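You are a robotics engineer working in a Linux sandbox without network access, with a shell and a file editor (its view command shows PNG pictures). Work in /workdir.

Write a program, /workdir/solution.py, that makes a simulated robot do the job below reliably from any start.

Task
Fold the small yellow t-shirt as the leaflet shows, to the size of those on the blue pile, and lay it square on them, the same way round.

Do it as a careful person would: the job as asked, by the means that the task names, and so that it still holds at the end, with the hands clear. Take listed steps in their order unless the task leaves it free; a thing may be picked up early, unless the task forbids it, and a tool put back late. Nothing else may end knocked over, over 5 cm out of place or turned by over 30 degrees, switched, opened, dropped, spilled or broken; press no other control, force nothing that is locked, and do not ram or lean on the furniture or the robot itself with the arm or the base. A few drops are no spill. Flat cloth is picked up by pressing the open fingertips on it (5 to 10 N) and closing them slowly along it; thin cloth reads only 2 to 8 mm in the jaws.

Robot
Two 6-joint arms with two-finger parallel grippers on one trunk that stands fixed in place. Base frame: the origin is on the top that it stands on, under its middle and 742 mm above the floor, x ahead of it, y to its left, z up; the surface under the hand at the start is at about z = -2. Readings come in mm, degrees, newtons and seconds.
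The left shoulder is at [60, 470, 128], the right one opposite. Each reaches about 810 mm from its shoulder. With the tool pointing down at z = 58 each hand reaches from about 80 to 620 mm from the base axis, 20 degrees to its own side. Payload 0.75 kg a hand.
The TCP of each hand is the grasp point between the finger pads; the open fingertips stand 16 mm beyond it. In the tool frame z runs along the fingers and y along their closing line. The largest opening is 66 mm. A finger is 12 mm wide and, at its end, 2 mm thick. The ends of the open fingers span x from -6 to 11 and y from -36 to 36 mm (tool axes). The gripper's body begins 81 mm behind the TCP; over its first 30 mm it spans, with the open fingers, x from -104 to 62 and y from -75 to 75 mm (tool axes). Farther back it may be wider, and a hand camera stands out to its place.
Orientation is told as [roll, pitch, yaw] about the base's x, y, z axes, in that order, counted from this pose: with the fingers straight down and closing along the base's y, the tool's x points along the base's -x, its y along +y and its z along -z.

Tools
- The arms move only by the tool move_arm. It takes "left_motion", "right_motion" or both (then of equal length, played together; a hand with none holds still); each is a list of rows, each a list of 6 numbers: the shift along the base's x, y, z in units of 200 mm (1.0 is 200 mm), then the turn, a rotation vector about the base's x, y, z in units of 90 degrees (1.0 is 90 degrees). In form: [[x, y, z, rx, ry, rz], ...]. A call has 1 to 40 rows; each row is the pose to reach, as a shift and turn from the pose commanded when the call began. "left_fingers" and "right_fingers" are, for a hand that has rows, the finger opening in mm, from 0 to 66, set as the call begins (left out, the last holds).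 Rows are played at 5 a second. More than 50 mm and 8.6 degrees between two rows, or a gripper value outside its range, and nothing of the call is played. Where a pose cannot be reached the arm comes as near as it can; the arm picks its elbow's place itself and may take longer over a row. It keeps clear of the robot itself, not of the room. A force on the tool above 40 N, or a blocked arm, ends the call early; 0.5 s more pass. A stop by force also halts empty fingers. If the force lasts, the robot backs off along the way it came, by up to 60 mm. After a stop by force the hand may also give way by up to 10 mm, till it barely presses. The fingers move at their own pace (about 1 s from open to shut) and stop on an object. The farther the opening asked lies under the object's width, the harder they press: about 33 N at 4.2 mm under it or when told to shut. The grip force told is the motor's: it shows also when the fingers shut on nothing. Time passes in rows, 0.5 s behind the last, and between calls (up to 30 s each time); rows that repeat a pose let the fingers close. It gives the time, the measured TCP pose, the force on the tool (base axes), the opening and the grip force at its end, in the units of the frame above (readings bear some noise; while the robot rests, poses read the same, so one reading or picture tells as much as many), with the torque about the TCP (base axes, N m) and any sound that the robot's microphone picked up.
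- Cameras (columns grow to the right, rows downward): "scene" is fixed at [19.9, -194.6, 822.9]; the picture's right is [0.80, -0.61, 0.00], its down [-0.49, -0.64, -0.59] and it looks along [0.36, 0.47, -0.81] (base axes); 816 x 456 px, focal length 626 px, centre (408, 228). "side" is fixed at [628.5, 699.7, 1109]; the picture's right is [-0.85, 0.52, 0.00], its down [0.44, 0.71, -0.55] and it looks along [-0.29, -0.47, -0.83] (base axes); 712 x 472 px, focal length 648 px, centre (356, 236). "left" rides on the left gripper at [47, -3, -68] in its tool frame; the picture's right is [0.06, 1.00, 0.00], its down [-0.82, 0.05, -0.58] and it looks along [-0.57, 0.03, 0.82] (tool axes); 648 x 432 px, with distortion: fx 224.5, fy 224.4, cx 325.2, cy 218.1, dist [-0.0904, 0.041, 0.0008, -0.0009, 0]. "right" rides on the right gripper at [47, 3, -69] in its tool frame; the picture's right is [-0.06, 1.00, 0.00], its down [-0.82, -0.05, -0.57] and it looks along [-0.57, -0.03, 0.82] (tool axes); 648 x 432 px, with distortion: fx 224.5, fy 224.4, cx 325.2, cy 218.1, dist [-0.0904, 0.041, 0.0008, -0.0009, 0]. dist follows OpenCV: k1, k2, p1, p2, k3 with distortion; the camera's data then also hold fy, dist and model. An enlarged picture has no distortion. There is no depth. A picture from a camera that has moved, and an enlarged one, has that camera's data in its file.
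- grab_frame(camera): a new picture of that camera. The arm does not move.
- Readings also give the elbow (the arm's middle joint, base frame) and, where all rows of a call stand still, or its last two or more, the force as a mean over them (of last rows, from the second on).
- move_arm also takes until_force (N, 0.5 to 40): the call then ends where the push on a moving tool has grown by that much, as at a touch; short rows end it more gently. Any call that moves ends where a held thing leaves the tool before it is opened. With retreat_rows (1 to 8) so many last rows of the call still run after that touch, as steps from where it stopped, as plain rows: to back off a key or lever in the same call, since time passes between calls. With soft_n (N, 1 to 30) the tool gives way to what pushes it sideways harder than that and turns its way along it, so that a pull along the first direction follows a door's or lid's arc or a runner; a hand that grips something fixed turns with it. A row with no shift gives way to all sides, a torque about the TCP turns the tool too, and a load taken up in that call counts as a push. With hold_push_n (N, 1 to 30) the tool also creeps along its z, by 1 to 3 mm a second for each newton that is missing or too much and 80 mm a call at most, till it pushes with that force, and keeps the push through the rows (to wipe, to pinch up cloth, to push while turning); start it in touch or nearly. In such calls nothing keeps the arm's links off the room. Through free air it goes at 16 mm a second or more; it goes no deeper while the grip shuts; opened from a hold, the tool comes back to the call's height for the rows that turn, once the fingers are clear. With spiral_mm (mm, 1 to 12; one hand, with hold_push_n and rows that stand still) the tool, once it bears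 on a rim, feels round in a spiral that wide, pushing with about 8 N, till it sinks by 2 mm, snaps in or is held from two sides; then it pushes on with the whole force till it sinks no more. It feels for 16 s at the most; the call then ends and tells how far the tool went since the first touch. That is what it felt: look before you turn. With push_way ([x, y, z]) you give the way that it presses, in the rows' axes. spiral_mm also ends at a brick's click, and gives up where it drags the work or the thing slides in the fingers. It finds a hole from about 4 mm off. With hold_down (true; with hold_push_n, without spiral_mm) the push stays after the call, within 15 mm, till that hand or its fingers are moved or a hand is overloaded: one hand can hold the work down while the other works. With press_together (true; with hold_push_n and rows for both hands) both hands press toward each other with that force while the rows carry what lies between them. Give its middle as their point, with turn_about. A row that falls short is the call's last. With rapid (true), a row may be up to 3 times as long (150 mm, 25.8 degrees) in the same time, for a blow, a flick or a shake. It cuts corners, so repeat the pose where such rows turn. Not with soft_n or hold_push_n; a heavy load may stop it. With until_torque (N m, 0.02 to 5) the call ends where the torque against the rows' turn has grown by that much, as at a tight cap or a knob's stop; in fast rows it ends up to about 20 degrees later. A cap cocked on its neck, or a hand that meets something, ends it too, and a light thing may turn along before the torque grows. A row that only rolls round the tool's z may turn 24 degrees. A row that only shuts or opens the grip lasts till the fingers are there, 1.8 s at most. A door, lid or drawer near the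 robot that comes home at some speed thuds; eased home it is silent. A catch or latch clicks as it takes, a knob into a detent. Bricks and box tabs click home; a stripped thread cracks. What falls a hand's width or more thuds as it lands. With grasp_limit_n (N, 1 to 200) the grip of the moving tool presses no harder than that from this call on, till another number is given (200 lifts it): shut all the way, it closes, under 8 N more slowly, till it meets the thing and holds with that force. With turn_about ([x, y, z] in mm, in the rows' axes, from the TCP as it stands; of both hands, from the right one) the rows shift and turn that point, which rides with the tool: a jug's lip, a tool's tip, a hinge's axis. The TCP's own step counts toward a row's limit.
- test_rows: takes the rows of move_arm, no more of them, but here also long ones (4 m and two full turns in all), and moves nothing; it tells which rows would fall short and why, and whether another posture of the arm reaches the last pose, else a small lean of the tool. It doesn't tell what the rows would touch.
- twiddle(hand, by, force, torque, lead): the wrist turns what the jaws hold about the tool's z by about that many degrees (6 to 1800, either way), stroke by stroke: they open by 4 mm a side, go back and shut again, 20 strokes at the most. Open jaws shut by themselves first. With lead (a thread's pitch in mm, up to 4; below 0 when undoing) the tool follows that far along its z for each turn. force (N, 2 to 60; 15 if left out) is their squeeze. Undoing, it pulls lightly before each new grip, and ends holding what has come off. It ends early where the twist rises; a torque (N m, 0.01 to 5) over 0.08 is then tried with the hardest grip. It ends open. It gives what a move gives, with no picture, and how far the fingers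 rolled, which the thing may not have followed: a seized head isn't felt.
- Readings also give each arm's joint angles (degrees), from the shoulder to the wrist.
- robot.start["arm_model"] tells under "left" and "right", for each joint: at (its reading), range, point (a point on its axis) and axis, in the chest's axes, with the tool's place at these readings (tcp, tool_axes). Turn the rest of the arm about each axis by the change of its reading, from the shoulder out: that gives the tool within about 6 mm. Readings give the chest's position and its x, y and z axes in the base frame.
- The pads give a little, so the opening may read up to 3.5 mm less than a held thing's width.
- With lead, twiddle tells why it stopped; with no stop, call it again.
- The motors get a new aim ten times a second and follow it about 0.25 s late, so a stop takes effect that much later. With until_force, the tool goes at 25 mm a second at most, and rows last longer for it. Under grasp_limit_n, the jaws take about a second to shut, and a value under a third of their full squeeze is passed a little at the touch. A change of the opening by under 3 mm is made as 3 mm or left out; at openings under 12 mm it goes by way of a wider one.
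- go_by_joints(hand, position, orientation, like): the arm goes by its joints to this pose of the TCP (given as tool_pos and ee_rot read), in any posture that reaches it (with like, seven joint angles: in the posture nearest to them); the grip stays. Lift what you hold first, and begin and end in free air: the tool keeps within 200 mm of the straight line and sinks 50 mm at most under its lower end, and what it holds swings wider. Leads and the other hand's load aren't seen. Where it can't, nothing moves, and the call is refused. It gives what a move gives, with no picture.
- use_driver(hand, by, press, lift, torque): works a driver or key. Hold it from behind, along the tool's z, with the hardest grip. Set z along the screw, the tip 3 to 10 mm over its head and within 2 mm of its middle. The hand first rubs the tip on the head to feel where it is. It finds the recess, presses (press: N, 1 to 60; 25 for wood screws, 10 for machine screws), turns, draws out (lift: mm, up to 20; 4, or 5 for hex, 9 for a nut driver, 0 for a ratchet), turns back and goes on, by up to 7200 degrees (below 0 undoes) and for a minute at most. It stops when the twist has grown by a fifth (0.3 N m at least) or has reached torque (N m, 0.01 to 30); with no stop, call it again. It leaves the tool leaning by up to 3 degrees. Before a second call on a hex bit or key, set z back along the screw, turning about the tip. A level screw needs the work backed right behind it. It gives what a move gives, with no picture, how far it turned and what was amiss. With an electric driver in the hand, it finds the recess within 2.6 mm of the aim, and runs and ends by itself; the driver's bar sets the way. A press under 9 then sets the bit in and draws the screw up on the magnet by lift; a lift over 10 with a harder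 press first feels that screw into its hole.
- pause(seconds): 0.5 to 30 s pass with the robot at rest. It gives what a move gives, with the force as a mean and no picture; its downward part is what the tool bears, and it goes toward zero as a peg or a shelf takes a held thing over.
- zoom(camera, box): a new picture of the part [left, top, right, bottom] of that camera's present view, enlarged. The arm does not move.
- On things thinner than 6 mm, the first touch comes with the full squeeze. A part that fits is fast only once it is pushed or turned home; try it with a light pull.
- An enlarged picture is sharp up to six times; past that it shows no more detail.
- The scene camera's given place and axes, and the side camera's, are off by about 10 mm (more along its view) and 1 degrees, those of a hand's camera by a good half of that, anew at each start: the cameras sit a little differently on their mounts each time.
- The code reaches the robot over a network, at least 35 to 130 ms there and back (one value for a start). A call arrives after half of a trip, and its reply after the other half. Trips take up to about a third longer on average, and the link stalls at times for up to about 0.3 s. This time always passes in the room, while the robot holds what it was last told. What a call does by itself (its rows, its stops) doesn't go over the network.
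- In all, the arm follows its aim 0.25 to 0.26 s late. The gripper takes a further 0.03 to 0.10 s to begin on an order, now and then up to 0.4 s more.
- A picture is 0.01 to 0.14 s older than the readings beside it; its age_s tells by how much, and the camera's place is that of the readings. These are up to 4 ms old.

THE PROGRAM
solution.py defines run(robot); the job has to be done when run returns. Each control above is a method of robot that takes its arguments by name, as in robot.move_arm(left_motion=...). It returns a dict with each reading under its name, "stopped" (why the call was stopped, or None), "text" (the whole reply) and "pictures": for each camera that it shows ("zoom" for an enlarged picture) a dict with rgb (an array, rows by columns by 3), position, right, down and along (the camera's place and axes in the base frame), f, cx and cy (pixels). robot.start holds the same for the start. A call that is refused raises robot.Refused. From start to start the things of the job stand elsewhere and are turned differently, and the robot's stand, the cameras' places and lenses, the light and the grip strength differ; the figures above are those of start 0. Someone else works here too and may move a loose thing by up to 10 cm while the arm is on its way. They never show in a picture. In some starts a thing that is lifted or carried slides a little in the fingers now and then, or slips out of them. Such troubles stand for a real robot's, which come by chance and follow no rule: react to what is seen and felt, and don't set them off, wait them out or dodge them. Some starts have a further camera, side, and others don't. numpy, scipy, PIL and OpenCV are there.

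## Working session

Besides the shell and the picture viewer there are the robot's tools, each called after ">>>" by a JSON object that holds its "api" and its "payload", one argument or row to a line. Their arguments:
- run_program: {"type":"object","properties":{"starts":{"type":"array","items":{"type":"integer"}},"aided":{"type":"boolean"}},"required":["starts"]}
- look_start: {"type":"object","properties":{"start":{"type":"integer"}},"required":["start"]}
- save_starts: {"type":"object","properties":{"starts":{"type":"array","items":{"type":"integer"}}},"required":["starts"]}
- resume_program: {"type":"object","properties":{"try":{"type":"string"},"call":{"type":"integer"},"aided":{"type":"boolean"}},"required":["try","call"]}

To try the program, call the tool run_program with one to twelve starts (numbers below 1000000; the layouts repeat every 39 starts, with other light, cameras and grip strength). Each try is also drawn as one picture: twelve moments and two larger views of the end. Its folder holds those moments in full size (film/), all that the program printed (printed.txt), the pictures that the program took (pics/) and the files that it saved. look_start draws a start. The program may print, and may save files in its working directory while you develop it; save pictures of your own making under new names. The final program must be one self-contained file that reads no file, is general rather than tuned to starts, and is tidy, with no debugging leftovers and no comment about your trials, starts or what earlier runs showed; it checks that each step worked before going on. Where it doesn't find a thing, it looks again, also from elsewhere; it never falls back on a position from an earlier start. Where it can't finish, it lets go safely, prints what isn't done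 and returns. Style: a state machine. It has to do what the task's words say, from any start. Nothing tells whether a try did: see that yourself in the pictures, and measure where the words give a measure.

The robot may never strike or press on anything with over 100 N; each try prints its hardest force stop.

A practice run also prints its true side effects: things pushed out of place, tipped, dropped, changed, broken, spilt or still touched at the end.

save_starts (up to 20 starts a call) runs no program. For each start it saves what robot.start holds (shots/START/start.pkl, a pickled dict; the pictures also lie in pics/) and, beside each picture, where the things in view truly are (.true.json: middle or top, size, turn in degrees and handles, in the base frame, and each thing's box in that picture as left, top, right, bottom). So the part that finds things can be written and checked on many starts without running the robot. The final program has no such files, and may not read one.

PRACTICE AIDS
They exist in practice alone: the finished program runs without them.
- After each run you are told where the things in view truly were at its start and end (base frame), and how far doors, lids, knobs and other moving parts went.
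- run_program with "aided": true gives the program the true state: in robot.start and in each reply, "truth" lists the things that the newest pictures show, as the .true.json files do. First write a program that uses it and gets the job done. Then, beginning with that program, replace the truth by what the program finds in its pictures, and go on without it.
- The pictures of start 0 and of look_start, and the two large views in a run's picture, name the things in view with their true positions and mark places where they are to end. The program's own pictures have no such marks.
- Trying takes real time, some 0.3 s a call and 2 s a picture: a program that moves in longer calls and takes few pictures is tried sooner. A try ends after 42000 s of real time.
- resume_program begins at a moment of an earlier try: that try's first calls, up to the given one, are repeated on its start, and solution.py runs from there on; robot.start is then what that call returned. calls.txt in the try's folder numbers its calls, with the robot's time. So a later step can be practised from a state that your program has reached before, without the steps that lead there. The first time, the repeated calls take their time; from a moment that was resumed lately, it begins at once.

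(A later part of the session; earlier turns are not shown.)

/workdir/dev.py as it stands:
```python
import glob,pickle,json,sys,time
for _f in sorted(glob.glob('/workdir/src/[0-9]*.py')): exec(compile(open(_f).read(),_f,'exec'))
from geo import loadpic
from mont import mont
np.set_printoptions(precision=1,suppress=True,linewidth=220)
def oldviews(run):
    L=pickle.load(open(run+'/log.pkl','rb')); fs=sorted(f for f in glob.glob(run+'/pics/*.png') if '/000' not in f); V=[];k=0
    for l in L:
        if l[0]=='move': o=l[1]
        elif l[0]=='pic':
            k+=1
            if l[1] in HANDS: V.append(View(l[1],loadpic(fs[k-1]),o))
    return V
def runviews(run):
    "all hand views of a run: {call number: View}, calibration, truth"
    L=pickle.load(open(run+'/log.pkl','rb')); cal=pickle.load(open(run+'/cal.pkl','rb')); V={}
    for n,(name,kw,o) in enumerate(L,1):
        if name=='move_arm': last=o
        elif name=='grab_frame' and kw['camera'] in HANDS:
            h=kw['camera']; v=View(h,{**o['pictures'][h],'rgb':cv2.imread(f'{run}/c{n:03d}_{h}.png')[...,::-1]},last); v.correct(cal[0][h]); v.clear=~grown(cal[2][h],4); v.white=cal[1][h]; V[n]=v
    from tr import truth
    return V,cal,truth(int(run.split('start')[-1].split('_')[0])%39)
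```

```bash
cd /workdir && cat src/80_job.py
```

```text
# ---------------------------------------------------------------- the job

# The left hand's poses for the first look (the right's are mirrored): place, yaw, lean and its bearing.
FIRST_LOOKS = [((230, 250, 380), 0, 0, 0), ((290, 230, 330), 70, 10, 0), ((185, 235, 330), -60, 3, 0),
               ((220, 170, 280), -110, 10, 0), ((200, 200, 300), 0, 18, 90), ((170, 190, 280), 110, 10, 0),
               ((200, 190, 200), 30, 20, 0), ((230, 190, 300), 0, -12, 0)]
MOST_ROUNDS, MOST_FAILURES, MOST_LAYINGS = 76, 7, 8

Sight = namedtuple("Sight", "cloth image views")
Grasp = namedtuple("Grasp", "point ridge")

# Laying the shirt down with two hands: the fingers' opening for the pinch, the widest gap between the
# hands, how far the shirt hangs down, how much of it is trailed out flat, and the fingers' lean at the end.
Lay = namedtuple("Lay", "opening gap hang trail lean")
SPREAD, FLAT = Lay(36, 470, 310, 310, 0.0), Lay(32, 298, 410, 415, 0.4)

# A fold: the fingers' opening, the arc's rise as a share of its radius, and the height and the opening
# at which the fingers let go.
Fold = namedtuple("Fold", "opening rise height release")
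SIDE_FOLD, HEM_FOLD = Fold(32, 0.5, 18, 50), Fold(32, 0.6, 30, 50)

# One hand's part in a fold: from where to where, how much it matters that the jaws close along the
# fold's way, and whether it takes a sleeve.
Move = namedtuple("Move", "start end strict sleeve", defaults=(3.0, False))


def first_possible(attempt, options):
    """What the attempt gives for the first of the options that the arms can do."""
    for option in options:
        try:
            return attempt(option)
        except NoWay:
            continue
    raise NoWay("the arms can do it in none of the ways")


def abreast(middle, across, gap, z, ridges, strict, lean=(0.0, 0.0)):
    """Stops for two hands that hold an edge between them; across is the bearing from right to left."""
    return {hand: Stop(at_height(middle + SIDE[hand] * gap / 2 * heading(across), z), ridges[hand] + across, strict,
                       False, lean) for hand in HANDS}


def round_the_mast(begin, end, count):
    """Evenly spaced points on a way for the middle between the hands that passes ahead of the robot's mast."""
    x, y = np.linspace(begin, end, 60).T
    x = np.where(abs(y) < 210, np.maximum(x, 150 * np.sqrt(abs(1 - (y / 210) ** 2))), x)
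    gone = np.r_[0, np.cumsum(np.hypot(np.diff(x), np.diff(y)))]
    return np.column_stack([np.interp(between(0, gone[-1], count), gone, part) for part in (x, y)])


def by_hand(stops):
    return {hand: [pair[hand] for pair in stops] for hand in stops[0]}


def leftward(v):
    """The bearing of the line from the right hand to the left, counted so that it passes through +y."""
    return np.pi / 2 + wrap(bearing(v) - np.pi / 2)


class Job:
    """The state machine. Each state is a method that does one step, checks it and names the next state."""

    def __init__(self, robot):
        self.robot, self.hands = robot, Hands(robot)
        self.planner, self.arms = self.hands.planner, self.hands.arms
        self.leaflet = self.leaflet_home = self.pile = self.sight = self.hem = self.packet = None
        self.pile_top, self.far_edge, self.rounds = 0.0, Frame((600, 0), 0.0), 0
        self.room, self.places, self.steps, self.failures = None, {}, [], 0
        self.last_held, self.least_span, self.tail, self.folded = [], 410, None, []
        self.hung_square, self.undone = False, "the shirt is not spread out"

    def run(self):
        state = self.look_around
        while state:
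            if state != self.assess:
                self.steps.append(state)
            try:
                following = state()
                state, self.failures = following, self.failures * (state == self.assess)
            except (Trouble, self.robot.Refused) as trouble:
                self.failures += 1
                state = self.recover(state, trouble)
        print("Not done: " + self.undone if self.undone else "The shirt lies folded on the pile.")
        if self.leaflet_home:
            print("Not done: the leaflet is not back in its place")

    def steps_since(self, *states):
        return list(itertools.takewhile(lambda step: step not in states, reversed(self.steps)))

    # ------------------------------------------------------------ getting to know the table

    def look_from(self, looks, take):
        views = []
        for point, yaw, lean, toward in looks:
            ways = {}
            for hand in HANDS:
                place = np.multiply(point, [1, SIDE[hand], 1])
                outward = azimuth(hand, place)
                axes = tool_axes(outward + SIDE[hand] * yaw * DEG, lean * DEG, outward + SIDE[hand] * toward * DEG)
                ways[hand] = [inverse(hand, place, axes)]
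            self.hands.go(ways, OPEN, step=80)
            views += [take(hand) for hand in HANDS]
        return views

    def look_around(self):
        """Calibrates the hands' cameras, and finds the leaflet, the pile and the table."""
        hands = self.hands
        self.arms.bend_elbows()
        views = self.look_from(FIRST_LOOKS, self.arms.view)
        for hand in HANDS:
            own = [view for view in views if view.hand == hand]
            hands.fingers[hand], hands.white[hand] = finger_mask(own), table_white(own)
            for view in own:
                view.clear, view.white = ~grown(hands.fingers[hand], 3), hands.white[hand]
        errors, points = calibrate(views, hands.fingers)
        if len(points) < 50 or max(abs(errors[hand] / ERROR_SPREAD).max() for hand in HANDS) > 8:
            raise Trouble("the pictures do not agree")
        self.arms.errors, self.planner.swivel_offset = errors, {hand: errors[hand][0] for hand in HANDS}
        for view in views:
            view.correct(errors[view.hand])
        self.pile = find_pile(views, 30.0)
        self.pile_top = self.pile and height_of(self.pile, points)
        if self.pile_top is None:
            raise Trouble("the pile is not found")
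        self.set_leaflet(find_leaflet(views, points, 0.0))
        self.look_at_pile()
        self.feel_table(is_yellow(mosaic(views, ROOM, 10.0)))
        self.pile_top = max(self.pile_top, self.planner.table + LEAST_PILE_HEIGHT)
        self.set_leaflet(find_leaflet(views, points, self.planner.table))
        if self.leaflet is None:
            self.far_edge = find_far_edge(views, self.planner.table)
        return self.make_room

    def set_leaflet(self, frame):
        """Without a leaflet ahead, the hands keep out of the unseen room behind the robot."""
        self.leaflet = frame
        self.planner.things["leaflet"] = (leaflet_box(frame, self.planner.table) if frame else
                                          Box(np.array([-300, 0, 120]), np.eye(3), (200, 400, 150)))

    def set_pile(self, pile):
        self.pile, self.planner.things["pile"] = pile, pile_box(pile, self.pile_top + 5)

    def look_at_pile(self):
        for most_dent in (15, 15, 40):
            known = self.places and self.pile
            pile = (find_pile([self.view_of_pile()], self.pile_top, known)
                    or find_pile(self.look_from(FIRST_LOOKS[:4], self.hands.view), self.pile_top, known))
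            if pile:
                moved = norm(middle_of(pile) - middle_of(self.pile))
                self.set_pile(pile)
                if moved < 25 and pile.dent < most_dent:
                    return
        raise Trouble("the pile is not found")

    def watch_pile(self, views):
        """Chooses the places anew if these views show all of the pile, and somewhere else."""
        with contextlib.suppress(Trouble):
            pile = find_pile(views, self.pile_top, self.pile)
            whole = pile and max(abs(pile.length - self.pile.length), abs(pile.width - self.pile.width), pile.dent) < 18
            if whole and norm(middle_of(pile) - middle_of(self.pile)) > 20:
                self.set_pile(self.pile._replace(frame=pile.frame))
                self.choose_places()

    def view_of_pile(self, side=0):
        """A picture from above the pile, or from above its edge on this side."""
        target = at_height(middle_of(self.pile) + 100 * side * self.pile.frame.across, self.pile_top)
        nearer = "left" if self.pile.frame.origin[1] > 0 else "right"

        def view(option):
            hand, distance, quarters = option
            posture = looking(hand, target, distance, self.pile.frame.angle + quarters * np.pi / 2)
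            if self.planner.clearance(hand, body(hand, posture, OPEN)) < 15:
                raise NoWay("no room for the camera")
            self.hands.travel({hand: [posture], OTHER[hand]: [parked(OTHER[hand])]}, OPEN)
            return self.hands.view(hand)

        turns = (0, 2) if side else (1, -1, 0, 2)
        return first_possible(view, itertools.product((nearer, OTHER[nearer]), (400, 360, 320), turns))

    def feel_table(self, shirt):
        """Each hand touches the bare table at a free spot."""
        room = Places(self.planner, Frame((370, 0), 0.0))
        free = np.minimum.reduce([room.tall, room.low + 30, ROOM.cell * ndimage.distance_transform_edt(~shirt) + 30])
        ways = {}
        for hand in HANDS:
            score = np.minimum(free, 90) - 0.1 * norm(ROOM.xy - [260, SIDE[hand] * 190])
            spot = ROOM.xy.reshape(-1, 2)[np.argmax(score - 100 * (SIDE[hand] * ROOM.xy[..., 1] < 110))]
            ways[hand] = [Stop(at_height(spot, self.pile_top - 30), azimuth(hand, spot), 1.0, True)]
        self.hands.press({hand: path[0] for hand, path in self.hands.plan_anew(ways, 30)[0].items()}, 30)
        self.hands.level = {hand: self.hands.tips(hand)[2] for hand in HANDS}
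        self.planner.table = np.mean(list(self.hands.level.values()))
        self.hands.nudge(dict.fromkeys(HANDS, 80 * UP))

    def choose_places(self):
        self.room = Places(self.planner, self.far_edge)
        collar_far = self.pile.frame.along[0] < 0
        self.places = {"rope": self.room.for_rope(), "spread": self.room.for_spread(collar_far),
                       "flat": self.room.for_flat(collar_far, self.pile.frame.origin[1] > 0)}

    def make_room(self):
        """Sets the leaflet back for the time being if the shirt could not lie flat before it."""
        if self.leaflet_home:
            self.look_at_leaflet()
        self.choose_places()
        if self.leaflet:
            now, back, cost = self.leaflet, Frame((515, self.leaflet.origin[1]), 0.0), self.places["flat"][0].cost
            self.set_leaflet(back)
            self.choose_places()
            self.set_leaflet(now)
            if cost - self.places["flat"][0].cost > 0.8:
                self.leaflet_home = self.leaflet_home or now
                self.slide_leaflet(back)
            self.choose_places()
        return self.assess

    def look_at_leaflet(self):
        views = []
        for looks in ([FIRST_LOOKS[4], FIRST_LOOKS[6], FIRST_LOOKS[7]], FIRST_LOOKS[:3]):
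            views += self.look_from(looks, self.hands.view)
            points = points_in_space(views)
            off_pile = box_distance(self.planner.things["pile"], at_height(points, self.pile_top)) > 20
            frame = find_leaflet(views, points[off_pile], self.planner.table)
            if frame:
                return self.set_leaflet(frame)
        raise Trouble("the leaflet is not found")

    def slide_leaflet(self, goal):
        """Takes the leaflet by its two side edges and slides it there, or as far as it goes lightly."""
        frames = [Frame(x[:2], x[2]) for x in np.linspace([*self.leaflet.origin, self.leaflet.angle],
                                                          [*goal.origin, goal.angle], 5)]

        def way(hand, dip, skew, roll):
            finger = turn([0, 0, SIDE[hand] * skew]) @ [0, -SIDE[hand] * np.cos(dip), -np.sin(dip)]
            side = roll * unit(np.cross([1, 0, 0], finger))
            tool = np.column_stack([side, np.cross(finger, side), finger])
            path = []
            for frame, back in [(frames[0], 95), *((frame, 0) for frame in frames), (frames[-1], 70)]:
                card = spin(2, frame.angle) @ spin(1, CARD_LEAN)
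                point = card @ ([0, SIDE[hand] * (CARD_HALF_WIDTH - 32), 105] - back * finger)
                path.append(inverse(hand, at_height(frame.origin, self.planner.table) + point, card @ tool))
            path = np.array(path)
            gap = self.planner.clearance(hand, body(hand, path[:1], 50)).min()
            return (min(joint_room(path).min(), 0.2) - 0.3 * skew - 0.02 * max(0, 10 - gap)
                    - 0.1 * abs(np.diff(path, axis=0)).max()), path

        paths = {hand: max((way(hand, dip * DEG, skew * DEG, roll) for dip in (22, 32) for skew in (0, 8, 16, 24)
                            for roll in (1, -1)), key=lambda found: found[0])[1] for hand in HANDS}
        paths = {hand: np.clip(path, JOINT_LOW, JOINT_HIGH) for hand, path in paths.items()}
        self.hands.travel({hand: [shifted(hand, path[0], [-90, 0, 70]), path[0]] for hand, path in paths.items()}, 56)
        try:
            self.hands.go({hand: path[1:2] for hand, path in paths.items()}, step=20)
            self.hands.nudge(dict.fromkeys(HANDS, 0), 0, grasp_limit_n=14)
            held = self.leaflet.local(self.hands.middle())
            self.hands.go({hand: path[2:-1] for hand, path in paths.items()}, step=20, until_force=13)
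            angle = bearing(self.hands.tips("left") - self.hands.tips("right")) - np.pi / 2
            self.set_leaflet(Frame(Frame(self.hands.middle(), angle).place(-held), angle))
        finally:
            self.hands.nudge(dict.fromkeys(HANDS, 0), 50, grasp_limit_n=200)
            self.hands.go({hand: [shifted(hand, self.arms.joints(hand), extra - 75 * self.arms.aim(hand)[1][:, 2])
                                  for extra in ([0, 0, 0], [-100, 0, 80])] for hand in HANDS})
        self.hands.travel({hand: [parked(hand)] for hand in HANDS}, OPEN)
        self.look_at_leaflet()

    # ------------------------------------------------------------ spreading the shirt out

    def look(self, height=4.0):
        """The shirt from above, looked for farther afield if it is not in the middle."""
        views, aside = [], -40 * np.sign(self.pile.frame.origin[1])
        for x, y in ((245, 155), (330, 400), (180, 170)):
            self.hands.travel({hand: [looking(hand, np.array([x, aside + SIDE[hand] * y, 0]), 450,
                                              -SIDE[hand] * np.pi / 2)] for hand in HANDS}, OPEN)
            views += [self.hands.view(hand) for hand in HANDS]
            mask, seen = self.shirt_in(views, self.planner.table + height)
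            if mask.sum() > 4000 and ((grown(mask, 3) & ~seen).sum() < 50 or len(views) == 6):
                self.sight = Sight(Outline(MAP, mask), mosaic(views, MAP, self.planner.table + height), views)
                self.watch_pile(views)
                return self.sight.cloth
        raise Trouble("the shirt is not found")
< truncated lines 280-630 >
...)
        cuffs = [Move(*over(point, high, 10, 0.63), sleeve=True)
                 for point in np.linspace(self.cuff(side), hem.place((335, side * 150)), 4)]
        self.fold_over([[cuff, corner] for cuff in cuffs], -side * hem.across, SIDE_FOLD)
        self.folded.append(side)
        return self.check_side

    def find_folded(self):
        """Finds the shirt's frame anew from its creases and its straight edges."""
        cloth = self.look(7)
        rim = [along_polyline([(0, -60), (0, 60)], 12)]
        for side in (1, -1):
            v, end = (self.pile.width / 2, 380) if side in self.folded else (HALF_HEM + 3, 220)
            rim.append(along_polyline([(20, side * v), (end, side * v)], 12))
        self.hem, depths = cloth.fit(self.hem, np.concatenate(rim), 1.0)
        if np.median(abs(depths)) > 8:
            raise Trouble("the side did not fold straight")
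        return cloth

    def too_far_out(self):
        """How much too far out each place of the rim lies on the side just folded; least is allowed at the sleeve."""
        u, v = self.hem.local(self.sight.cloth.rim).T
        return self.folded[-1] * v - self.pile.width / 2 - np.where(abs(u - 315) < 45, 12, 22)

    def check_side(self):
        self.find_folded()
        if self.too_far_out().max() > 0 and self.steps[-4:].count(self.tuck_in) < 2:
            return self.tuck_in
        if len(self.folded) == 1:
            if self.make_way(need_of_side(-self.folded[0], True)):
                self.find_folded()
            return self.fold_side
        if abs(self.neck(self.hem) or 0) > 25:
            return self.assess
        for worth in (0.7, 5.0, 30.0):
            if not self.make_way(NEED_OF_HEM, worth):
                break
            self.find_folded()
        return self.fold_hem

    def tuck_in(self):
        """Lays in what still sticks out on the side just folded."""
        cloth, side = self.sight.cloth, self.folded[-1]
        point = cloth.inside(cloth.rim[self.too_far_out().argmax()], 8)
        u, v = self.hem.local(point)
        end = self.hem.place((325, side * np.clip(3 * (118 - side * v), -35, 35)) if u > 270 else (u, 35 * side))
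        self.fold_over([[Move(point, end)]], -side * self.hem.across, SIDE_FOLD)
        return self.check_side

    def fold_hem(self):
        """Takes the hem up to the collar, so far that the packet gets the pile's length.

        The shirt slips toward the lifted hem, unless its collar hangs over the table's edge.
        """
        self.undone = "the hem is not folded up"
        cloth, hem = self.sight.cloth, self.hem
        u, v = hem.local(cloth.rim).T
        at_hem, at_collar = np.r_[v[u < 25], 0], np.r_[v[abs(u - 360) < 10], 0]
        half, slip = np.clip(np.ptp(at_hem) / 2 - 16, 58, 68), 16 * (self.overhang() < 0)
        far = np.clip(u.max(), 424, 436) + 378 - slip - 2 * self.pile.length

        def move(side, aside):
            start = cloth.inside(hem.place((0, (at_hem.min() + at_hem.max()) / 2 + side * aside)), 9)
            end = far - hem.local(start)[0], (at_collar.min() + at_collar.max()) / 2 + side * (aside + 4)
            return Move(start, hem.place(end))

        self.fold_over([[move(side, half + wider) for side in (1, -1)] for wider in (0, 5, -5, 10)], hem.along, HEM_FOLD)
        self.make_way(NEED_OF_PACKET)
        return self.check_packet

    def check_packet(self):
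        """On the table the packet is a little longer and narrower than it will be on the pile."""
        self.undone = "the shirt is not folded to the pile's size"
        self.look_at_pile()
        self.packet = fit_block(self.look(10), self.hem.angle)
        return self.carry_to_pile if self.off_size(12, -4, 1.15) < 14 + self.rounds / 6 else self.assess

    def off_size(self, longer=6.5, wider=7, bulging=1.6):
        """How far the packet is from being square and this much larger than the pile's top."""
        packet, pile = self.packet, self.pile
        return max(abs(packet.length - longer - pile.length), abs(packet.width - wider - pile.width),
                   bulging * packet.bulge)

    # ------------------------------------------------------------ laying it on the pile

    def carry_stops(self, packet, held):
        """Stops that hang the packet up by these two places of its frame and lay it on the pile the other side up."""
        pile, top, frame = self.pile.frame, self.pile_top, packet.frame
        left = np.sign(frame.across[1])
        first, last = leftward(left * frame.across), leftward(-left * pile.across)
        (hang, off), (uneven, gap) = np.mean(held, 0), held[0] - held[1]
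        gap, ridges, high, stops = max(122, abs(gap) - 3), dict.fromkeys(HANDS, 0.0), top + hang + 58, []
        for share in (0.15, 0.45, 0.75, 1):
            stops.append(abreast(frame.place((hang - 0.7 * hang * share ** 1.5, off)), first, gap, high * share,
                                 ridges, 2.0, (0.8 * share - 0.6) * frame.along))
        touch, lie = np.array([-31, 12 * np.sign(pile.local((0, 0))[1]) - off]), np.array([hang, -off])
        for point, across in zip(round_the_mast(frame.place((0.3 * hang, off)), pile.place(touch), 7), between(first, last, 7)):
            stops.append(abreast(point, across, gap, high, ridges, 2.0, -0.5 * pile.along))
        for share in np.linspace(0, 1, 8):
            z = top + hang - 5 - (hang - 43) * share ** 1.25
            stops.append(abreast(pile.place(touch + share * (lie - touch)), last, gap, z, ridges, 3.0, -0.6 * pile.along))
        for pair, lying in zip(stops, np.r_[np.zeros(11), np.linspace(0, 1, 8)]):
            for hand, stop in pair.items():
                sag = self.hands.level[hand] - self.planner.table + give(hand, stop.point) / 2 - 4
                stop.point[:] += SIDE[hand] * uneven / 2 * at_height(lying * pile.along, 1 - lying) + sag * UP
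        return by_hand(stops)

    def carry_to_pile(self):
        """Hangs the packet from all layers of its collar end, which keeps its folds shut, and lays it on the pile."""
        self.undone = "the shirt is not on the pile"
        hands, packet, frame = self.hands, self.packet, self.packet.frame
        past_hem = max(55, 2 * packet.length - 395)
        opening = min(past_hem, OPEN)
        u, v = frame.local(self.sight.cloth.rim).T

        def plan(across):
            held = np.array([(u[abs(v - place) < 8].max(initial=packet.length - 35) + 6 - past_hem, place)
                             for place in np.sign(frame.across[1]) * np.array(across)])
            grips = {hand: Stop(at_height(frame.place(place + (opening / 2, 0)), hands.level[hand] + 4),
                                frame.angle + np.pi / 2, 3.0, True, slope=-0.15 * frame.along)
                     for hand, place in zip(HANDS, held)}
            ways = self.carry_stops(packet, held)
            return hands.plan_anew({hand: [grips[hand]._replace(yaw=way[0].yaw), *way] for hand, way in ways.items()},
                                   opening)[0]

        paths = first_possible(plan, [(64, -64), (69, -69), (46, -73), (73, -46)])
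        paths = hands.pinch(paths, opening, dict.fromkeys(HANDS, -frame.along))
        ways = self.carry_stops(packet, frame.local([
            hands.tips(hand) + opening / 2 * hands.jaws_toward(hand, -frame.along) for hand in HANDS]))
        paths = np.stack([hands.eased_apart([paths[hand][k] for hand in HANDS], [ways[hand][k].point for hand in HANDS])
                          for k in range(19)], 1)
        for begin, end, step in ((0, 12, 45), (12, 19, 30)):
            hands.go(dict(zip(HANDS, paths[:, begin:end])), step=step)
            hands.settle({hand: way[end - 1].point for hand, way in ways.items()}, 3)
        hands.let_uncurl(HANDS, OPEN, self.pile.frame.along)
        return self.check_pile

    def check_pile(self):
        """Measures the shirt on the pile and chooses what is still to be put right."""
        view, z = self.view_of_pile(), self.pile_top + 20
        self.sight = Sight(Outline(MAP, convex(self.shirt_in([view], z)[0])), mosaic([view], MAP, z), [view])
        self.set_pile(pile_under(view, self.pile, self.pile_top))
        self.undone = "the shirt is not folded neatly"
        pile, packet = with_rim(self.pile), fit_block(self.sight.cloth, self.pile.frame.angle)
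        self.packet, since = packet, self.steps_since(self.carry_to_pile)
        if not self.print_shows() or self.off_size() > 35:
            return self.take_off
        rumpled, collar = rumples(self.sight.image, packet), find_collar(self.sight.image, packet)
        if since.count(self.uncurl) < (2 if rumpled > 0.15 else 1):
            return self.uncurl
        if self.off_size() > 25 or abs(collar) > 20 + self.rounds / 10 or rumpled > 0.155 + self.rounds / 2000:
            return self.take_off
        self.undone = "the shirt does not lie square on the pile"
        off = pile.frame.local(corners_of(packet)) - pile.frame.local(corners_of(pile))
        short, aside = off[:2].mean(0)
        tolerance, tries = (14, 1) if short < -3 else (10, 2)
        if abs(off).max() > tolerance and max(short, abs(aside)) > 4 and since.count(self.square_up) < tries:
            return self.square_up
        if max(abs(off).max() - 1, self.off_size()) > 15 + self.rounds / 15:
            return self.take_off
        return self.check_edges

    def check_edges(self):
        """Looks down each side in turn. What hangs over the pile's edge shows from that side but not from the other."""
        self.undone = "a part of the shirt sticks out"
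        sights = {side: self.shirt_in([self.view_of_pile(side)], self.pile_top + 15) for side in (1, -1)}
        for side in sights:
            (near, _), (far, seen) = sights[side], sights[-side]
            whole, shared, from_afar = (side_edge(mask, self.packet, side) for mask in (near, near & seen, far))
            if max(sticking_out(whole), ndimage.median_filter(shared - from_afar, 7).max() + 1) > 10 + self.rounds / 15:
                return self.take_off
        self.undone = None
        return self.finish

    def on_packet(self, local, slope):
        """A stop for pressing on the shirt on the pile with the jaws lengthwise."""
        frame = self.packet.frame
        return Stop(at_height(frame.place(local), self.pile_top + 12), frame.angle + np.pi / 2, 3.0, True,
                    slope=slope * frame.along)

    def uncurl(self):
        """Holds the chest down with one finger of each hand and strokes the collar end flat with the other."""
        hands, along = self.hands, self.packet.frame.along
        paths = first_possible(
            lambda across: self.share_out(across, lambda hand, v: [self.on_packet((self.packet.length - 58, v), 0.17)], 40),
            [(60, -60), (0,), (45,), (-45,)])
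        hands.press({hand: path[0] for hand, path in paths.items()}, 12)
        hands.keep_one_finger(paths, OPEN, along)
        self.arms.play({hand: [shifted(hand, self.arms.joints(hand), at_height(on * along, rise))
                               for on, rise in ((0, 15), (10, 35), (15, 70))] for hand in paths})
        return self.check_pile

    def square_up(self):
        """Takes the shirt by its folded end, or over the pile if that end hangs down, and draws it to the pile's end."""
        hands, frame, pile = self.hands, self.packet.frame, with_rim(self.pile)
        short = pile.frame.local(frame.origin)[0]
        inset = 24 - short if short < -3 else 12
        paths = first_possible(
            lambda across: self.share_out([across], lambda hand, v: [self.on_packet((inset, v), 0.0)], 36),
            (0, 30, -30, 55, -55))
        hands.press({hand: path[0] for hand, path in paths.items()}, 36)
        hands.keep_one_finger(paths, 0, frame.along)
        shift = pile.frame.place((min((pile.length - self.packet.length) / 2, short, 4), 0)) - frame.origin
        goals = {hand: hands.tips(hand) + at_height(shift, 14.0) for hand in paths}
        hands.nudge({hand: (give(hand, goal) + 16) * UP for hand, goal in goals.items()})
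        hands.settle(goals, 4)
        hands.let_uncurl(paths, 40, -frame.along)
        return self.check_pile

    def take_off(self):
        """Lifts the shirt straight up off the pile by a corner of its collar end, to fold it anew."""
        if self.steps.count(self.carry_to_pile) >= MOST_LAYINGS or self.rounds > MOST_ROUNDS - 14:
            return self.finish
        tips = sorted(corners_of(self.packet)[2:], key=lambda tip: abs(tip[1]))
        return self.hang_from([Grasp(self.sight.cloth.inside(tip, 30), self.packet.frame.angle) for tip in tips], 330)

    # ------------------------------------------------------------ ending

    def put_down(self):
        """Lets the shirt hang from one hand, lays it on the free part of the table and gets the hands clear."""
        hands = self.hands
        holders = sorted((hand for hand in hands.holding if self.arms.opening(hand) >= 0.5),
                         key=lambda hand: SIDE[hand] * self.pile.frame.origin[1])[:1]
        hands.holding = set(holders)
        hands.let_go([hand for hand in HANDS if hand not in holders])
        for hand in holders:
            hands.travel({OTHER[hand]: [parked(OTHER[hand])]})
            hands.go(first_possible(lambda place: hands.plan_on(
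                {hand: self.rope_stops(hand, hands.tips(hand) + 30 * UP, 0.0, place)}), self.places["rope"][:4]), step=70)
            hands.let_go([hand])

    def recover(self, state, trouble):
        """Lets go safely after a step has failed, and names the state that takes a new look."""
        print("%s: %s" % (state.__name__, str(trouble)[:80]))
        try:
            self.put_down()
        except (Trouble, self.robot.Refused):
            self.hands.holding = set()
            with contextlib.suppress(self.robot.Refused):
                self.arms.play({hand: [shifted(hand, self.arms.joints(hand), 40 * UP)] for hand in HANDS}, 30)
        if state == self.finish:
            return self.finish if self.steps.count(state) < 3 else None
        if not self.places:
            return self.look_around if self.failures < 3 else None
        if self.failures > MOST_FAILURES:
            return self.finish
        if state in (self.make_room, self.check_packet, self.check_pile, self.check_edges) and self.failures < 2:
            return state
        return self.check_pile if state in (self.uncurl, self.square_up) else self.assess

    def finish(self):
        """Puts the leaflet back where it stood and takes the hands clear."""
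        if self.leaflet_home:
            self.look_at_leaflet()
            self.slide_leaflet(self.leaflet_home)
            if norm(self.leaflet.origin - self.leaflet_home.origin) > 25:
                raise Trouble("the leaflet is not back in its place")
            self.leaflet_home = None
        self.hands.travel({hand: [parked(hand)] for hand in HANDS}, OPEN)


def run(robot):
    Job(robot).run()
```

```bash
cd /workdir && cat /tmp/setc.py; ls -la /tmp/laid.pkl; grep -n "find_collar" -r --include=*.py . | grep -v "^./src_\|final_\|solution" | head
```

```text
exec(open('/workdir/dev.py').read())
R=[r for r in pickle.load(open('/tmp/laid.pkl','rb')) if r['next'] in('finish','check_edges')]
def collar(image, block, us, ra, rb,band):
    shade = np.log(image[..., 0] + 0.02)
    dark = np.clip(cv2.GaussianBlur(shade, (0, 0), 3) - cv2.GaussianBlur(shade, (0, 0), 0.8), -0.04, 0.04) / 0.04
    dark *= grown(is_yellow(image), -2)
    tried = np.array(list(itertools.product(us, range(-44, 45, 2), ra, rb)))
    arc = heading(np.linspace(115, 245, 21) * DEG).T
    p = np.mean([MAP.sample(dark, block.frame.place(tried[:, None, :2] + (block.length, 0) + (tried[:, None, 2:] - b) * arc)) for b in (0, band)], (0, 2))
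    t=tried[p.argmax()]; return t[2]-t[0],t[1],round(p.max(),2),t
rows=[]
for r in R:
    pk=Block(Frame(*r['pk'][:2]),*r['pk'][2:]); im=np.float32(r['im'])
    m=grown(ndimage.binary_fill_holes(grown(largest_part(grown(is_yellow(im),-1)),7)),-6)
    v,u=np.meshgrid(np.arange(-75,76,3),np.arange(260)); e=(u*(MAP.sample(np.float32(m),pk.frame.place(np.stack([u,v],-1)))>.5)).max(0)
    uu,vv=np.meshgrid(np.arange(230,100,-1.),np.arange(105,-105,-1.),indexing='ij'); P=np.float32(MAP.pixel(pk.frame.place(np.stack([uu,vv],-1))))
    c=np.uint8(np.clip(cv2.remap(im,P,None,cv2.INTER_CUBIC)[...,::-1]*230,0,255)).copy()
    d=collar(im,pk,range(-34,15,2),range(51,67,5),range(50,63,4),13)
    sb=round(pk.length-r['neck'][0]); so=round(e.max()-np.median(e))
    cv2.putText(c,'%s sb%d out%d d%d'%(r['id'].split('/')[1],sb,so,d[0]),(2,124),0,.45,(0,0,255),1)
    rows.append((so,sb,r['id'],d,round(r['neck'][1]),c))
rows.sort(key=lambda r:r[:2]); I=[r[-1] for r in rows]
for r in rows: print(*r[:-1])
while len(I)%8: I.append(I[0]*0)
cv2.imwrite('v/a.png',np.vstack([np.hstack(I[i:i+8]) for i in range(0,len(I),8)]))
-rw-r--r-- 1 agent agent 283097069 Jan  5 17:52 /tmp/laid.pkl
./src/65_room.py:106:def find_collar(image, block):
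./src/80_job.py:777:        rumpled, collar = rumples(self.sight.image, packet), find_collar(self.sight.image, packet)
./ver.py:18:    print(s,'true pile',b['size'][:2],'seen %d x %d'%(pile.length,pile.width),'shirt %d x %d bulge %d'%(pk.length,pk.width,pk.bulge),'turn %d'%(wrap(pk.frame.angle-pile.frame.angle)/DEG),'corners off',np.int_(off.round()).tolist(),'collar',find_collar(im,pk),'rumple %.3f'%rumples(im,pk))
./story2.py:23:            if len(g)==1: I=mosaic(vs,MAP,z); cv2.putText(im,'c%d r%d'%(find_collar(I,k),1000*rumples(I,k)),(2,W-4),0,.45,(0,0,255))
./exp/par.py:28:        s.blk('laid',s.packet,s.pile.frame,'collar',find_collar(s.sight.image,s.packet),*s.blue(),[round(t['top_z']-s.pile_top) for t in s.robot.truth if 'yellow' in t['name']],n.__name__)
./exp/l3.py:4:    im=np.float32(im); b=Block(Frame(o,a),*b); v,p=find_collar(im,b)
./exp/l3.py:5:    back=Block(Frame(b.frame.place((b.length,0)),a+np.pi),*b[1:]); print(name,v,int(t[1]),'%.2f'%p,'back %.2f'%find_collar(im,back)[1],end=' | ')
```

```bash
cd /workdir && sed -n 280,630p src/80_job.py
```

```text
    def shirt_in(self, views, z):
        """The cells of the map that are yellow in all the views that show them well, and those shown."""
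        mask, seen = True, False
        for view in views:
            image, clear = view.colours(MAP, z)
            clear &= unit(view.position - at_height(MAP.xy, z))[..., 2] > 0.62
            mask, seen = mask & (is_yellow(image) | ~clear), seen | clear
        if self.leaflet:
            u, v = np.moveaxis(self.leaflet.local(MAP.xy), -1, 0)
            mask &= (u < 70) | (abs(v) > 1.3 * CARD_HALF_WIDTH)
        return grown(ndimage.binary_fill_holes(grown(largest_part(grown(mask & seen, -1)), 7)), -6), seen

    def print_shows(self, below=np.inf):
        """Whether the print on the chest shows, no farther from the hem than this."""
        inner = grown(self.sight.cloth.mask, -4) & (self.hem.local(MAP.xy)[..., 0] < below)
        foreign = ~is_yellow(self.sight.image) & (self.sight.image[..., 2] > 0.22)
        return grown(inner & foreign, -1).sum() > 25

    def assess(self):
        """Looks at how the shirt lies and chooses the step that opens it further."""
        self.rounds += 1
        if self.rounds > MOST_ROUNDS:
            return self.finish
        begun, tried = bool(self.folded), self.steps_since(self.string_out, self.turn_over, self.fold_side).count
        self.undone, self.folded = "the shirt is not spread out", []
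        cloth = self.look()
        self.hem, likeness = find_hem(cloth)
        if self.failures > 1 or tried(self.spread_by_sleeves) > 2:
            return self.string_out
        if self.steps[-1] in (self.spread_by_ends, self.spread_by_sleeves):
            self.hung_square = 94000 < cloth.area < 116000 and likeness > 0.85
        if cloth.area < 85000 and likeness > 0.55 and self.steps[-1] == self.spread_by_ends and not self.failures:
            return self.lay_by_hem
        if begun or cloth.area < 85000 or likeness < 0.75:
            return self.spread_by_ends if self.far_pairs() and tried(self.spread_by_ends) < 3 else self.string_out
        right_way_round = self.hem.along @ self.pile.frame.along < 0
        if self.print_shows(self.hem.local(cloth.rim)[:, 0].max() - 40) == right_way_round:
            return self.turn_over
        if right_way_round and self.lies_flat():
            return self.assess if self.make_way(need_of_side(self.pile_side(), False), 4.0) else self.fold_side
        if self.steps[-1] != self.lay_by_hem:
            return self.lay_by_hem
        left, right = self.sleeve_tips().values()
        if norm(left.point - right.point) > 2 * HALF_HEM and tried(self.spread_by_sleeves) < 2:
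            return self.spread_by_sleeves
        return self.lay_by_hem if tried(self.lay_by_hem) < 2 else self.string_out

    def lies_flat(self):
        """Whether the shirt has its full size and the shoulders lie where they should, as far as the table goes.

        More is asked of a shirt that has not hung square from its cuffs, whose front may be shifted against its back.
        """
        cloth, shoulders = self.sight.cloth, self.hem.place(both_sides(along_polyline(HALF_BODY[1:], 15)))
        over_edge = np.maximum(0, self.far_edge.local(shoulders)[:, 0])
        return (cloth.area > (130000 if self.hung_square else 136000) - 100 * self.rounds
                and (cloth.depth(shoulders) + over_edge).min() > -25)

    def ground(self, hand, point, reach=8):
        """The height of what cloth lies on around this point: the table, the pile or an arm's foot plate."""
        boxes = [self.planner.things["pile"], *(box for box in ROBOT_PARTS if box.half[2] < 20)]
        return max([self.hands.level[hand], *(box.middle[2] + box.half[2] for box in boxes
                                              if box_distance(box, at_height(point, box.middle[2])) < reach)])

    def on_cloth(self, hand, grasp, strict=1.0, lean=(0.0, 0.0)):
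        return Stop(at_height(grasp.point, self.ground(hand, grasp.point)), grasp.ridge, strict, True, lean)

    def pinch(self, paths, opening):
        cloth = self.sight.cloth
        nearest = {hand: cloth.rim[norm(cloth.rim - forward(hand, path[0])[0][:2]).argmin()]
                   for hand, path in paths.items()}
        return self.hands.pinch(paths, opening, {hand: cloth.inward(point)[0] for hand, point in nearest.items()})

    def corner(self, tip):
        inward = self.sight.cloth.inward(tip)[0]
        inset = min((14, 26, 38), key=lambda inset: self.crowded(tip + inset * inward) + 3 * inset)
        return Grasp(tip + inset * inward, bearing(inward))

    def crowded(self, point, wanted=22):
        room = min(ROOM.sample(np.minimum(self.room.tall, self.room.low), point),
                   *(norm(point - SHOULDER[hand][:2]) - 150 for hand in HANDS))
        return min(200.0, 5 * max(0.0, wanted - room))

    def sleeve_tips(self, upward=-0.2):
        """The outermost corners of the sleeves, lower or upper, by the hand on whose side they lie."""
        cloth, hem = self.sight.cloth, self.hem
        sides = {hand: SIDE[hand] * np.sign(hem.across[1]) for hand in HANDS}
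        return {hand: self.corner(cloth.farthest(side * hem.across + upward * hem.along, hem.place((320, side * 200)), 120))
                for hand, side in sides.items()}

    def far_pairs(self):
        """Pairs of sharp corners so far apart that they are ends of the shirt, other than those last held."""
        pairs, corners = [], [(self.corner(tip), share) for tip, share in self.sight.cloth.tips()]
        for (a, share_a), (b, share_b) in itertools.permutations(corners, 2):
            span, leftness = norm(a.point - b.point), unit(a.point - b.point)[1]
            again = sum(min(norm(a.point - held), norm(b.point - held)) < 70 for held in self.last_held) == 2
            if span > self.least_span and not again and leftness > -0.2:
                cost = 400 * (share_a + share_b) + self.crowded(a.point) + self.crowded(b.point) - span - 20 * leftness
                pairs.append((cost, {"left": a, "right": b}))
        return [pair for _, pair in sorted(pairs, key=lambda found: found[0])]

    def rope_stops(self, hand, start, ridge, place):
        """Lifts the shirt clear from the start and draws it out along the table."""
        side = place.left * SIDE[hand]
        reach = place.frame.place((0, -270 * side)) - SHOULDER[hand][:2]
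        too_far = max(0.0, norm(reach) - 615)
        top = at_height(SHOULDER[hand][:2] + reach - too_far * unit(reach), 535)
        end = at_height(min((place.frame.place((0, v * side)) for v in np.linspace(too_far + 265, 200, 12)),
                            key=lambda point: self.crowded(point, 50) // 50), 40)
        self.last_held, self.least_span, self.tail = [], 410, top[:2]
        return [Stop(point, ridge, 0.02) for point in [*between(start, top, 7), top, *between(top, end, 9)]]

    def hang_from(self, grasps, straight_up=70):
        """Hangs the shirt from the first of these corners in reach and lays it down lengthwise, away from the pile."""
        first = "left" if self.pile.frame.origin[1] < 0 else "right"

        def plan(option):
            grasp, hand, place = option
            down = self.on_cloth(hand, grasp, 0.5)
            rising = between(down.point, down.point + straight_up * UP, straight_up // 70)
            stops = [down, *(Stop(point, grasp.ridge, 0.5) for point in rising),
                     *self.rope_stops(hand, rising[-1], grasp.ridge, place)]
            return self.hands.plan_anew({hand: stops}, 36)[0]

        paths = first_possible(plan, itertools.product(grasps, (first, OTHER[first]), self.places["rope"][:3]))
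        self.hands.go(self.pinch(paths, 36), step=70)
        self.hands.let_go(paths)
        return self.assess

    def string_out(self):
        """Takes the corner that sticks out most, or that hung lowest, so that an end of the shirt comes out."""
        cloth = self.sight.cloth
        tips = sorted(cloth.tips(), key=lambda tip: self.crowded(self.corner(tip[0]).point) + (
            -norm(tip[0] - cloth.core()) if self.tail is None else 300 * tip[1] + norm(tip[0] - self.tail)))
        return self.hang_from([self.corner(tip) for tip, _ in tips[max(0, self.failures - 2):] + tips])

    def turn_over(self):
        """Takes the sleeve next to the pile over to the other side, which turns the shirt face down."""
        self.hang_from([self.sleeve_tips(0.4)["left" if self.pile.frame.origin[1] > 0 else "right"]])
        self.least_span = 320
        return self.assess

    def lay_stops(self, place, ridges, gap, lay):
        """Lowers the hanging shirt so that it trails behind the hands and ends flat at the place."""
        flat = max(24, lay.hang - lay.trail + 20)
        track = [*np.linspace((lay.trail + 50, lay.hang + 50), (38, flat), 10), (8, 9)]
        pairs = [abreast(place.frame.place((u, 0)), leftward(place.left * place.frame.across), gap,
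                         self.planner.table + z, ridges, 0.1 if z > 150 else 1.0, lay.lean * place.frame.along * (z < 150))
                 for u, z in track]
        for hand, stop in itertools.chain(*(pair.items() for pair in pairs)):
            stop.point[2] = max(stop.point[2], self.ground(hand, stop.point, 25) + 9)
        return pairs

    def plan_lift(self, grasps, place, gap, lay, lean=(0.0, 0.0)):
        """Plans the whole of picking up two corners, drawing them apart and laying the shirt at the place."""
        line = grasps["left"].point - grasps["right"].point
        start = np.r_[grasps["right"].point + line / 2, leftward(line), min(gap, norm(line)), 70]
        end = np.r_[place.frame.place((lay.trail + 20, 0)), leftward(place.left * place.frame.across), gap, lay.hang + 50]
        ridges = {hand: grasps[hand].ridge - start[2] for hand in HANDS}
        shares = np.linspace(0, 1, 7)[:, None] ** [1.6, 1.6, 1.3, 1, 0.8]
        stops = [{hand: self.on_cloth(hand, grasps[hand], 1.0, lean) for hand in HANDS}]
        stops += [abreast(x[:2], *x[2:], ridges, 0.1) for x in start + shares * (end - start)]
        stops += self.lay_stops(place, ridges, lay.gap, lay)
        paths = self.hands.plan_anew(by_hand(stops), lay.opening)[0]
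        return {hand: path[:9] for hand, path in paths.items()}, ridges, place

    def lay_down(self, place, ridges, gap, lay):
        stops = self.lay_stops(place, ridges, gap, lay)
        self.hands.go(first_possible(lambda first: self.hands.plan_on(by_hand(stops[first:])), range(3)), step=60)
        self.hands.settle({hand: stop.point for hand, stop in stops[-1].items()})
        self.last_held = [self.hands.tips(hand)[:2] for hand in HANDS]
        self.least_span, self.tail = 375, place.frame.place((lay.trail + 100, 0))
        self.hands.let_go(HANDS)
        return self.assess

    def spread_by_ends(self):
        return self.spread(self.far_pairs()[:4])

    def spread_by_sleeves(self):
        return self.spread([self.sleeve_tips()])

    def spread(self, pairs):
        """Hangs the shirt between the first of these pairs of corners in reach and lays it down broadside."""
        def plan(option):
            grasps, place = option
            return self.plan_lift(grasps, place, min(norm(grasps["left"].point - grasps["right"].point) - 15, 420), SPREAD)

        try:
            paths, ridges, place = first_possible(plan, itertools.product(pairs, self.places["spread"][:8]))
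        except NoWay:
            return self.string_out
        paths = self.pinch(paths, SPREAD.opening)
        self.hands.go({hand: [*path[:-1], 0.85 * path[-2] + 0.15 * path[-1]] for hand, path in paths.items()}, step=70)
        self.hands.draw_apart({hand: path[-1] for hand, path in paths.items()})
        return self.lay_down(place, ridges, min(self.hands.gap() + 2, SPREAD.gap), SPREAD)

    def lay_by_hem(self):
        """Hangs the shirt from the hem's corners and lays it flat, the same side up."""
        cloth, hem, grasps = self.sight.cloth, self.hem, {}
        for hand in HANDS:
            side = SIDE[hand] * np.sign(hem.across[1])
            outward = unit(side * hem.across - hem.along)
            corner = cloth.farthest(outward, hem.place((0, side * HALF_HEM)), 45)
            grasps[hand] = Grasp(corner - 11 * outward, hem.angle + side * np.pi / 4)
        try:
            paths, ridges, place = first_possible(
                lambda place: self.plan_lift(grasps, place, FLAT.gap - 20, FLAT, 0.4 * hem.along), self.places["flat"][:5])
        except NoWay:
            return self.spread_by_sleeves
        paths = self.pinch(paths, FLAT.opening)
        gap = min(self.hands.gap() + 12, FLAT.gap)
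        self.hands.go({hand: path[:-1] for hand, path in paths.items()}, step=70)
        return self.lay_down(place, ridges, gap, FLAT)

    # ------------------------------------------------------------ folding

    def arc(self, hand, start, end, fold, ridge, twist=0.0):
        """Stops that take a pinched edge over from start to end, twisting it by so much on the way."""
        half, level = (end - start) / 2, self.hands.level[hand]
        return [Stop(at_height(start + half * (1 - np.cos(angle)),
                               level + fold.height * angle / np.pi + (35 + fold.rise * norm(half)) * np.sin(angle)),
                     ridge + twist * (1 - np.cos(angle)) / 2, 1.0 + 2 * abs(twist), False,
                     (0.6 * np.cos(angle) - 0.3) * unit(half)) for angle in between(0, np.pi, 8)]

    def share_out(self, points, way, opening):
        """Joint paths for the easiest way to share out these points among the hands."""
        plans = []
        for hands in itertools.permutations(HANDS, len(points)):
            try:
                paths, cost = self.hands.plan_anew({hand: way(hand, point) for hand, point in zip(hands, points)}, opening)
            except NoWay:
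                continue
            plans.append((cost, {hand: paths[hand] for hand in hands}))
        if not plans:
            raise NoWay("the hands cannot get at the shirt where it lies")
        return min(plans, key=lambda plan: plan[0])[1]

    def plan_fold(self, moves, way, fold):
        ridge = bearing(normal(way))
        paths = self.share_out(moves, lambda hand, move: [
            self.on_cloth(hand, Grasp(move.start, ridge), move.strict),
            *self.arc(hand, move.start, move.end, fold, ridge)], fold.opening)
        return paths, dict(zip(paths, moves))

    def fold_over(self, options, way, fold):
        """Folds the cloth that way by the first of these sets of moves that is in reach.

        A sleeve comes farther with an outstretched arm and with a thick pinch, so the hand then stops sooner.
        One that is pinched askew does not turn over: it is swung round to lie lengthwise, and simply let go.
        """
        hands = self.hands
        paths, moves = first_possible(lambda moves: self.plan_fold(moves, way, fold), options)
        self.pinch(paths, fold.opening)
        skews = {hand: wrap(2 * (hands.ridge(hand) - bearing(normal(way)))) / 2 for hand in moves}
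        arcs, askew = {}, [hand for hand in moves if moves[hand].sleeve and abs(skews[hand]) > 40 * DEG]
        for hand, move in moves.items():
            miss, skew = hands.tips(hand)[:2] - move.start, skews[hand] * (hand in askew)
            reach, thickness = norm(move.start - SHOULDER[hand][:2]), min(self.arms.opening(hand), 5)
            sooner = 30 if skew else move.sleeve * (0.09 * (reach - 450) + 9 * (thickness - 3))
            end = move.end + miss - (2 * (miss @ way) + sooner) * way + 22 * skew * normal(way)
            arcs[hand] = self.arc(hand, move.start + miss, end, fold._replace(height=26) if skew else fold,
                                  hands.ridge(hand), -skew)
        hands.go(hands.plan_on(arcs), step=35)
        hands.settle({hand: stops[-1].point for hand, stops in arcs.items()})
        hands.let_uncurl([hand for hand in paths if hand not in askew], fold.release, way)
        if askew:
            hands.let_go(askew)

    def draw(self, now, goal, low, high):
        """Draws what lies between these corners of a frame to the goal, pressed at two places of its leading edge."""
        middle = (low + high) / 2
        way = unit(now.local(goal.place(middle)) - middle)
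        rim = along_polyline([low, (high[0], low[1]), high, (low[0], high[1]), low], 4)
        ahead, aside = (rim - middle) @ way, (rim - middle) @ normal(way)
        frames = [Frame(x[:2], x[2]) for x in np.linspace(
            [*now.place(middle), now.angle], [*goal.place(middle), now.angle + wrap(goal.angle - now.angle)], 4)]

        track = np.stack([frame.place(rim - middle) for frame in frames], 1)
        ahead -= 8 * (short_of(35, self.room.low, track) + short_of(30, self.room.tall, track))

        def plan(back):
            spots = [rim[np.argmax(ahead - 4 * abs(aside - side * max(64, 0.76 * aside.max())))] - middle - back * way
                     for side in (1, -1)]
            return self.share_out(spots, lambda hand, spot: [
                self.on_cloth(hand, Grasp(frame.place(spot + k * np.sign(spot @ normal(way)) * normal(way)),
                                          frame.angle + bearing(way)), 0.2) for k, frame in enumerate(frames)], 36)

        self.hands.drag(first_possible(plan, (0, 35)), 36)

    def could_fold(self, frame, need):
        """Whether the hands could go from where they pinch to where they let go with the shirt at this frame."""
        with contextlib.suppress(NoWay):
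            for starts, ends in zip(need.pairs, need.ends):
                self.plan_fold(list(map(Move, frame.place(starts), frame.place(ends))), frame.along, HEM_FOLD)
            return True
        return False

    def make_way(self, need, worth=0.7):
        """Draws the shirt to where the next step has more room, if there is such a place."""
        for goal in self.room.better(self.hem, need, worth if self.could_fold(self.hem, need) else -np.inf)[:6]:
            with contextlib.suppress(NoWay):
                if self.could_fold(goal, need):
                    self.draw(self.hem, goal, need.body.min(0) + (25, 28), need.body.max(0) - (50, 28))
                    self.hem = goal
                    return True
        return False

    def pile_side(self):
        return np.sign(self.hem.local(self.pile.frame.origin)[1])

    def cuff(self, side):
        """Where to pinch the sleeve's end, clear of the things around it."""
        cloth = self.sight.cloth
        u, v = self.hem.local(cloth.rim).T
        room = ROOM.sample(np.minimum(self.room.tall, self.room.low + 10), cloth.rim)
        return cloth.inside(cloth.rim[np.argmax(side * v - 0.2 * abs(u - 335)
                                                - 1.5 * np.maximum(0, 22 - room))], 10)

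    def neck(self, frame):
        """How far to the side of this frame, which lies at the hem, the neck is; None if its notch does not show."""
        aside, likeness = find_neck(self.sight.cloth, frame)
        return aside if likeness > 0.72 and self.overhang() < 25 else None

    def overhang(self):
        """How far the collar reaches beyond the table's edge."""
        return self.far_edge.local(self.hem.place((SHIRT_LENGTH, 0)))[0]

    def middle_line(self):
        """Where across the hem's frame the strip is to have its middle, near the hem and at the sleeves.

        The first crease is laid a little farther in, since it rolls outward when the shirt is drawn along.
        """
        if not self.folded:
            return -2 * self.pile_side(), (self.neck(self.hem) or 0.0) - 8 * self.pile_side()
        side = self.folded[0]
        u, v = self.hem.local(self.sight.cloth.rim).T
        return [side * np.clip((side * v)[abs(u - at) < 15].max(initial=0) - self.pile.width / 2 + less, -25, 25)
                for at, less in ((50, 4), (335, 1))]

    def fold_side(self):
        """Folds one side in by the hem's corner and the cuff, beginning with the side next to the pile."""
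        self.undone = "the sides are not folded in"
        cloth, hem = self.sight.cloth, self.hem
        side = -self.folded[0] if self.folded else self.pile_side()
        low, high = self.middle_line()

        def over(point, middle, upward, share):
            u, v = hem.local(point)
            return point, hem.place((u + upward, middle + side * share * self.pile.width - (v - middle) / 2))

        corner = Move(*over(cloth.inside(hem.place((28, side * HALF_HEM)), 8), low, -4, 0.79), strict=20)
```

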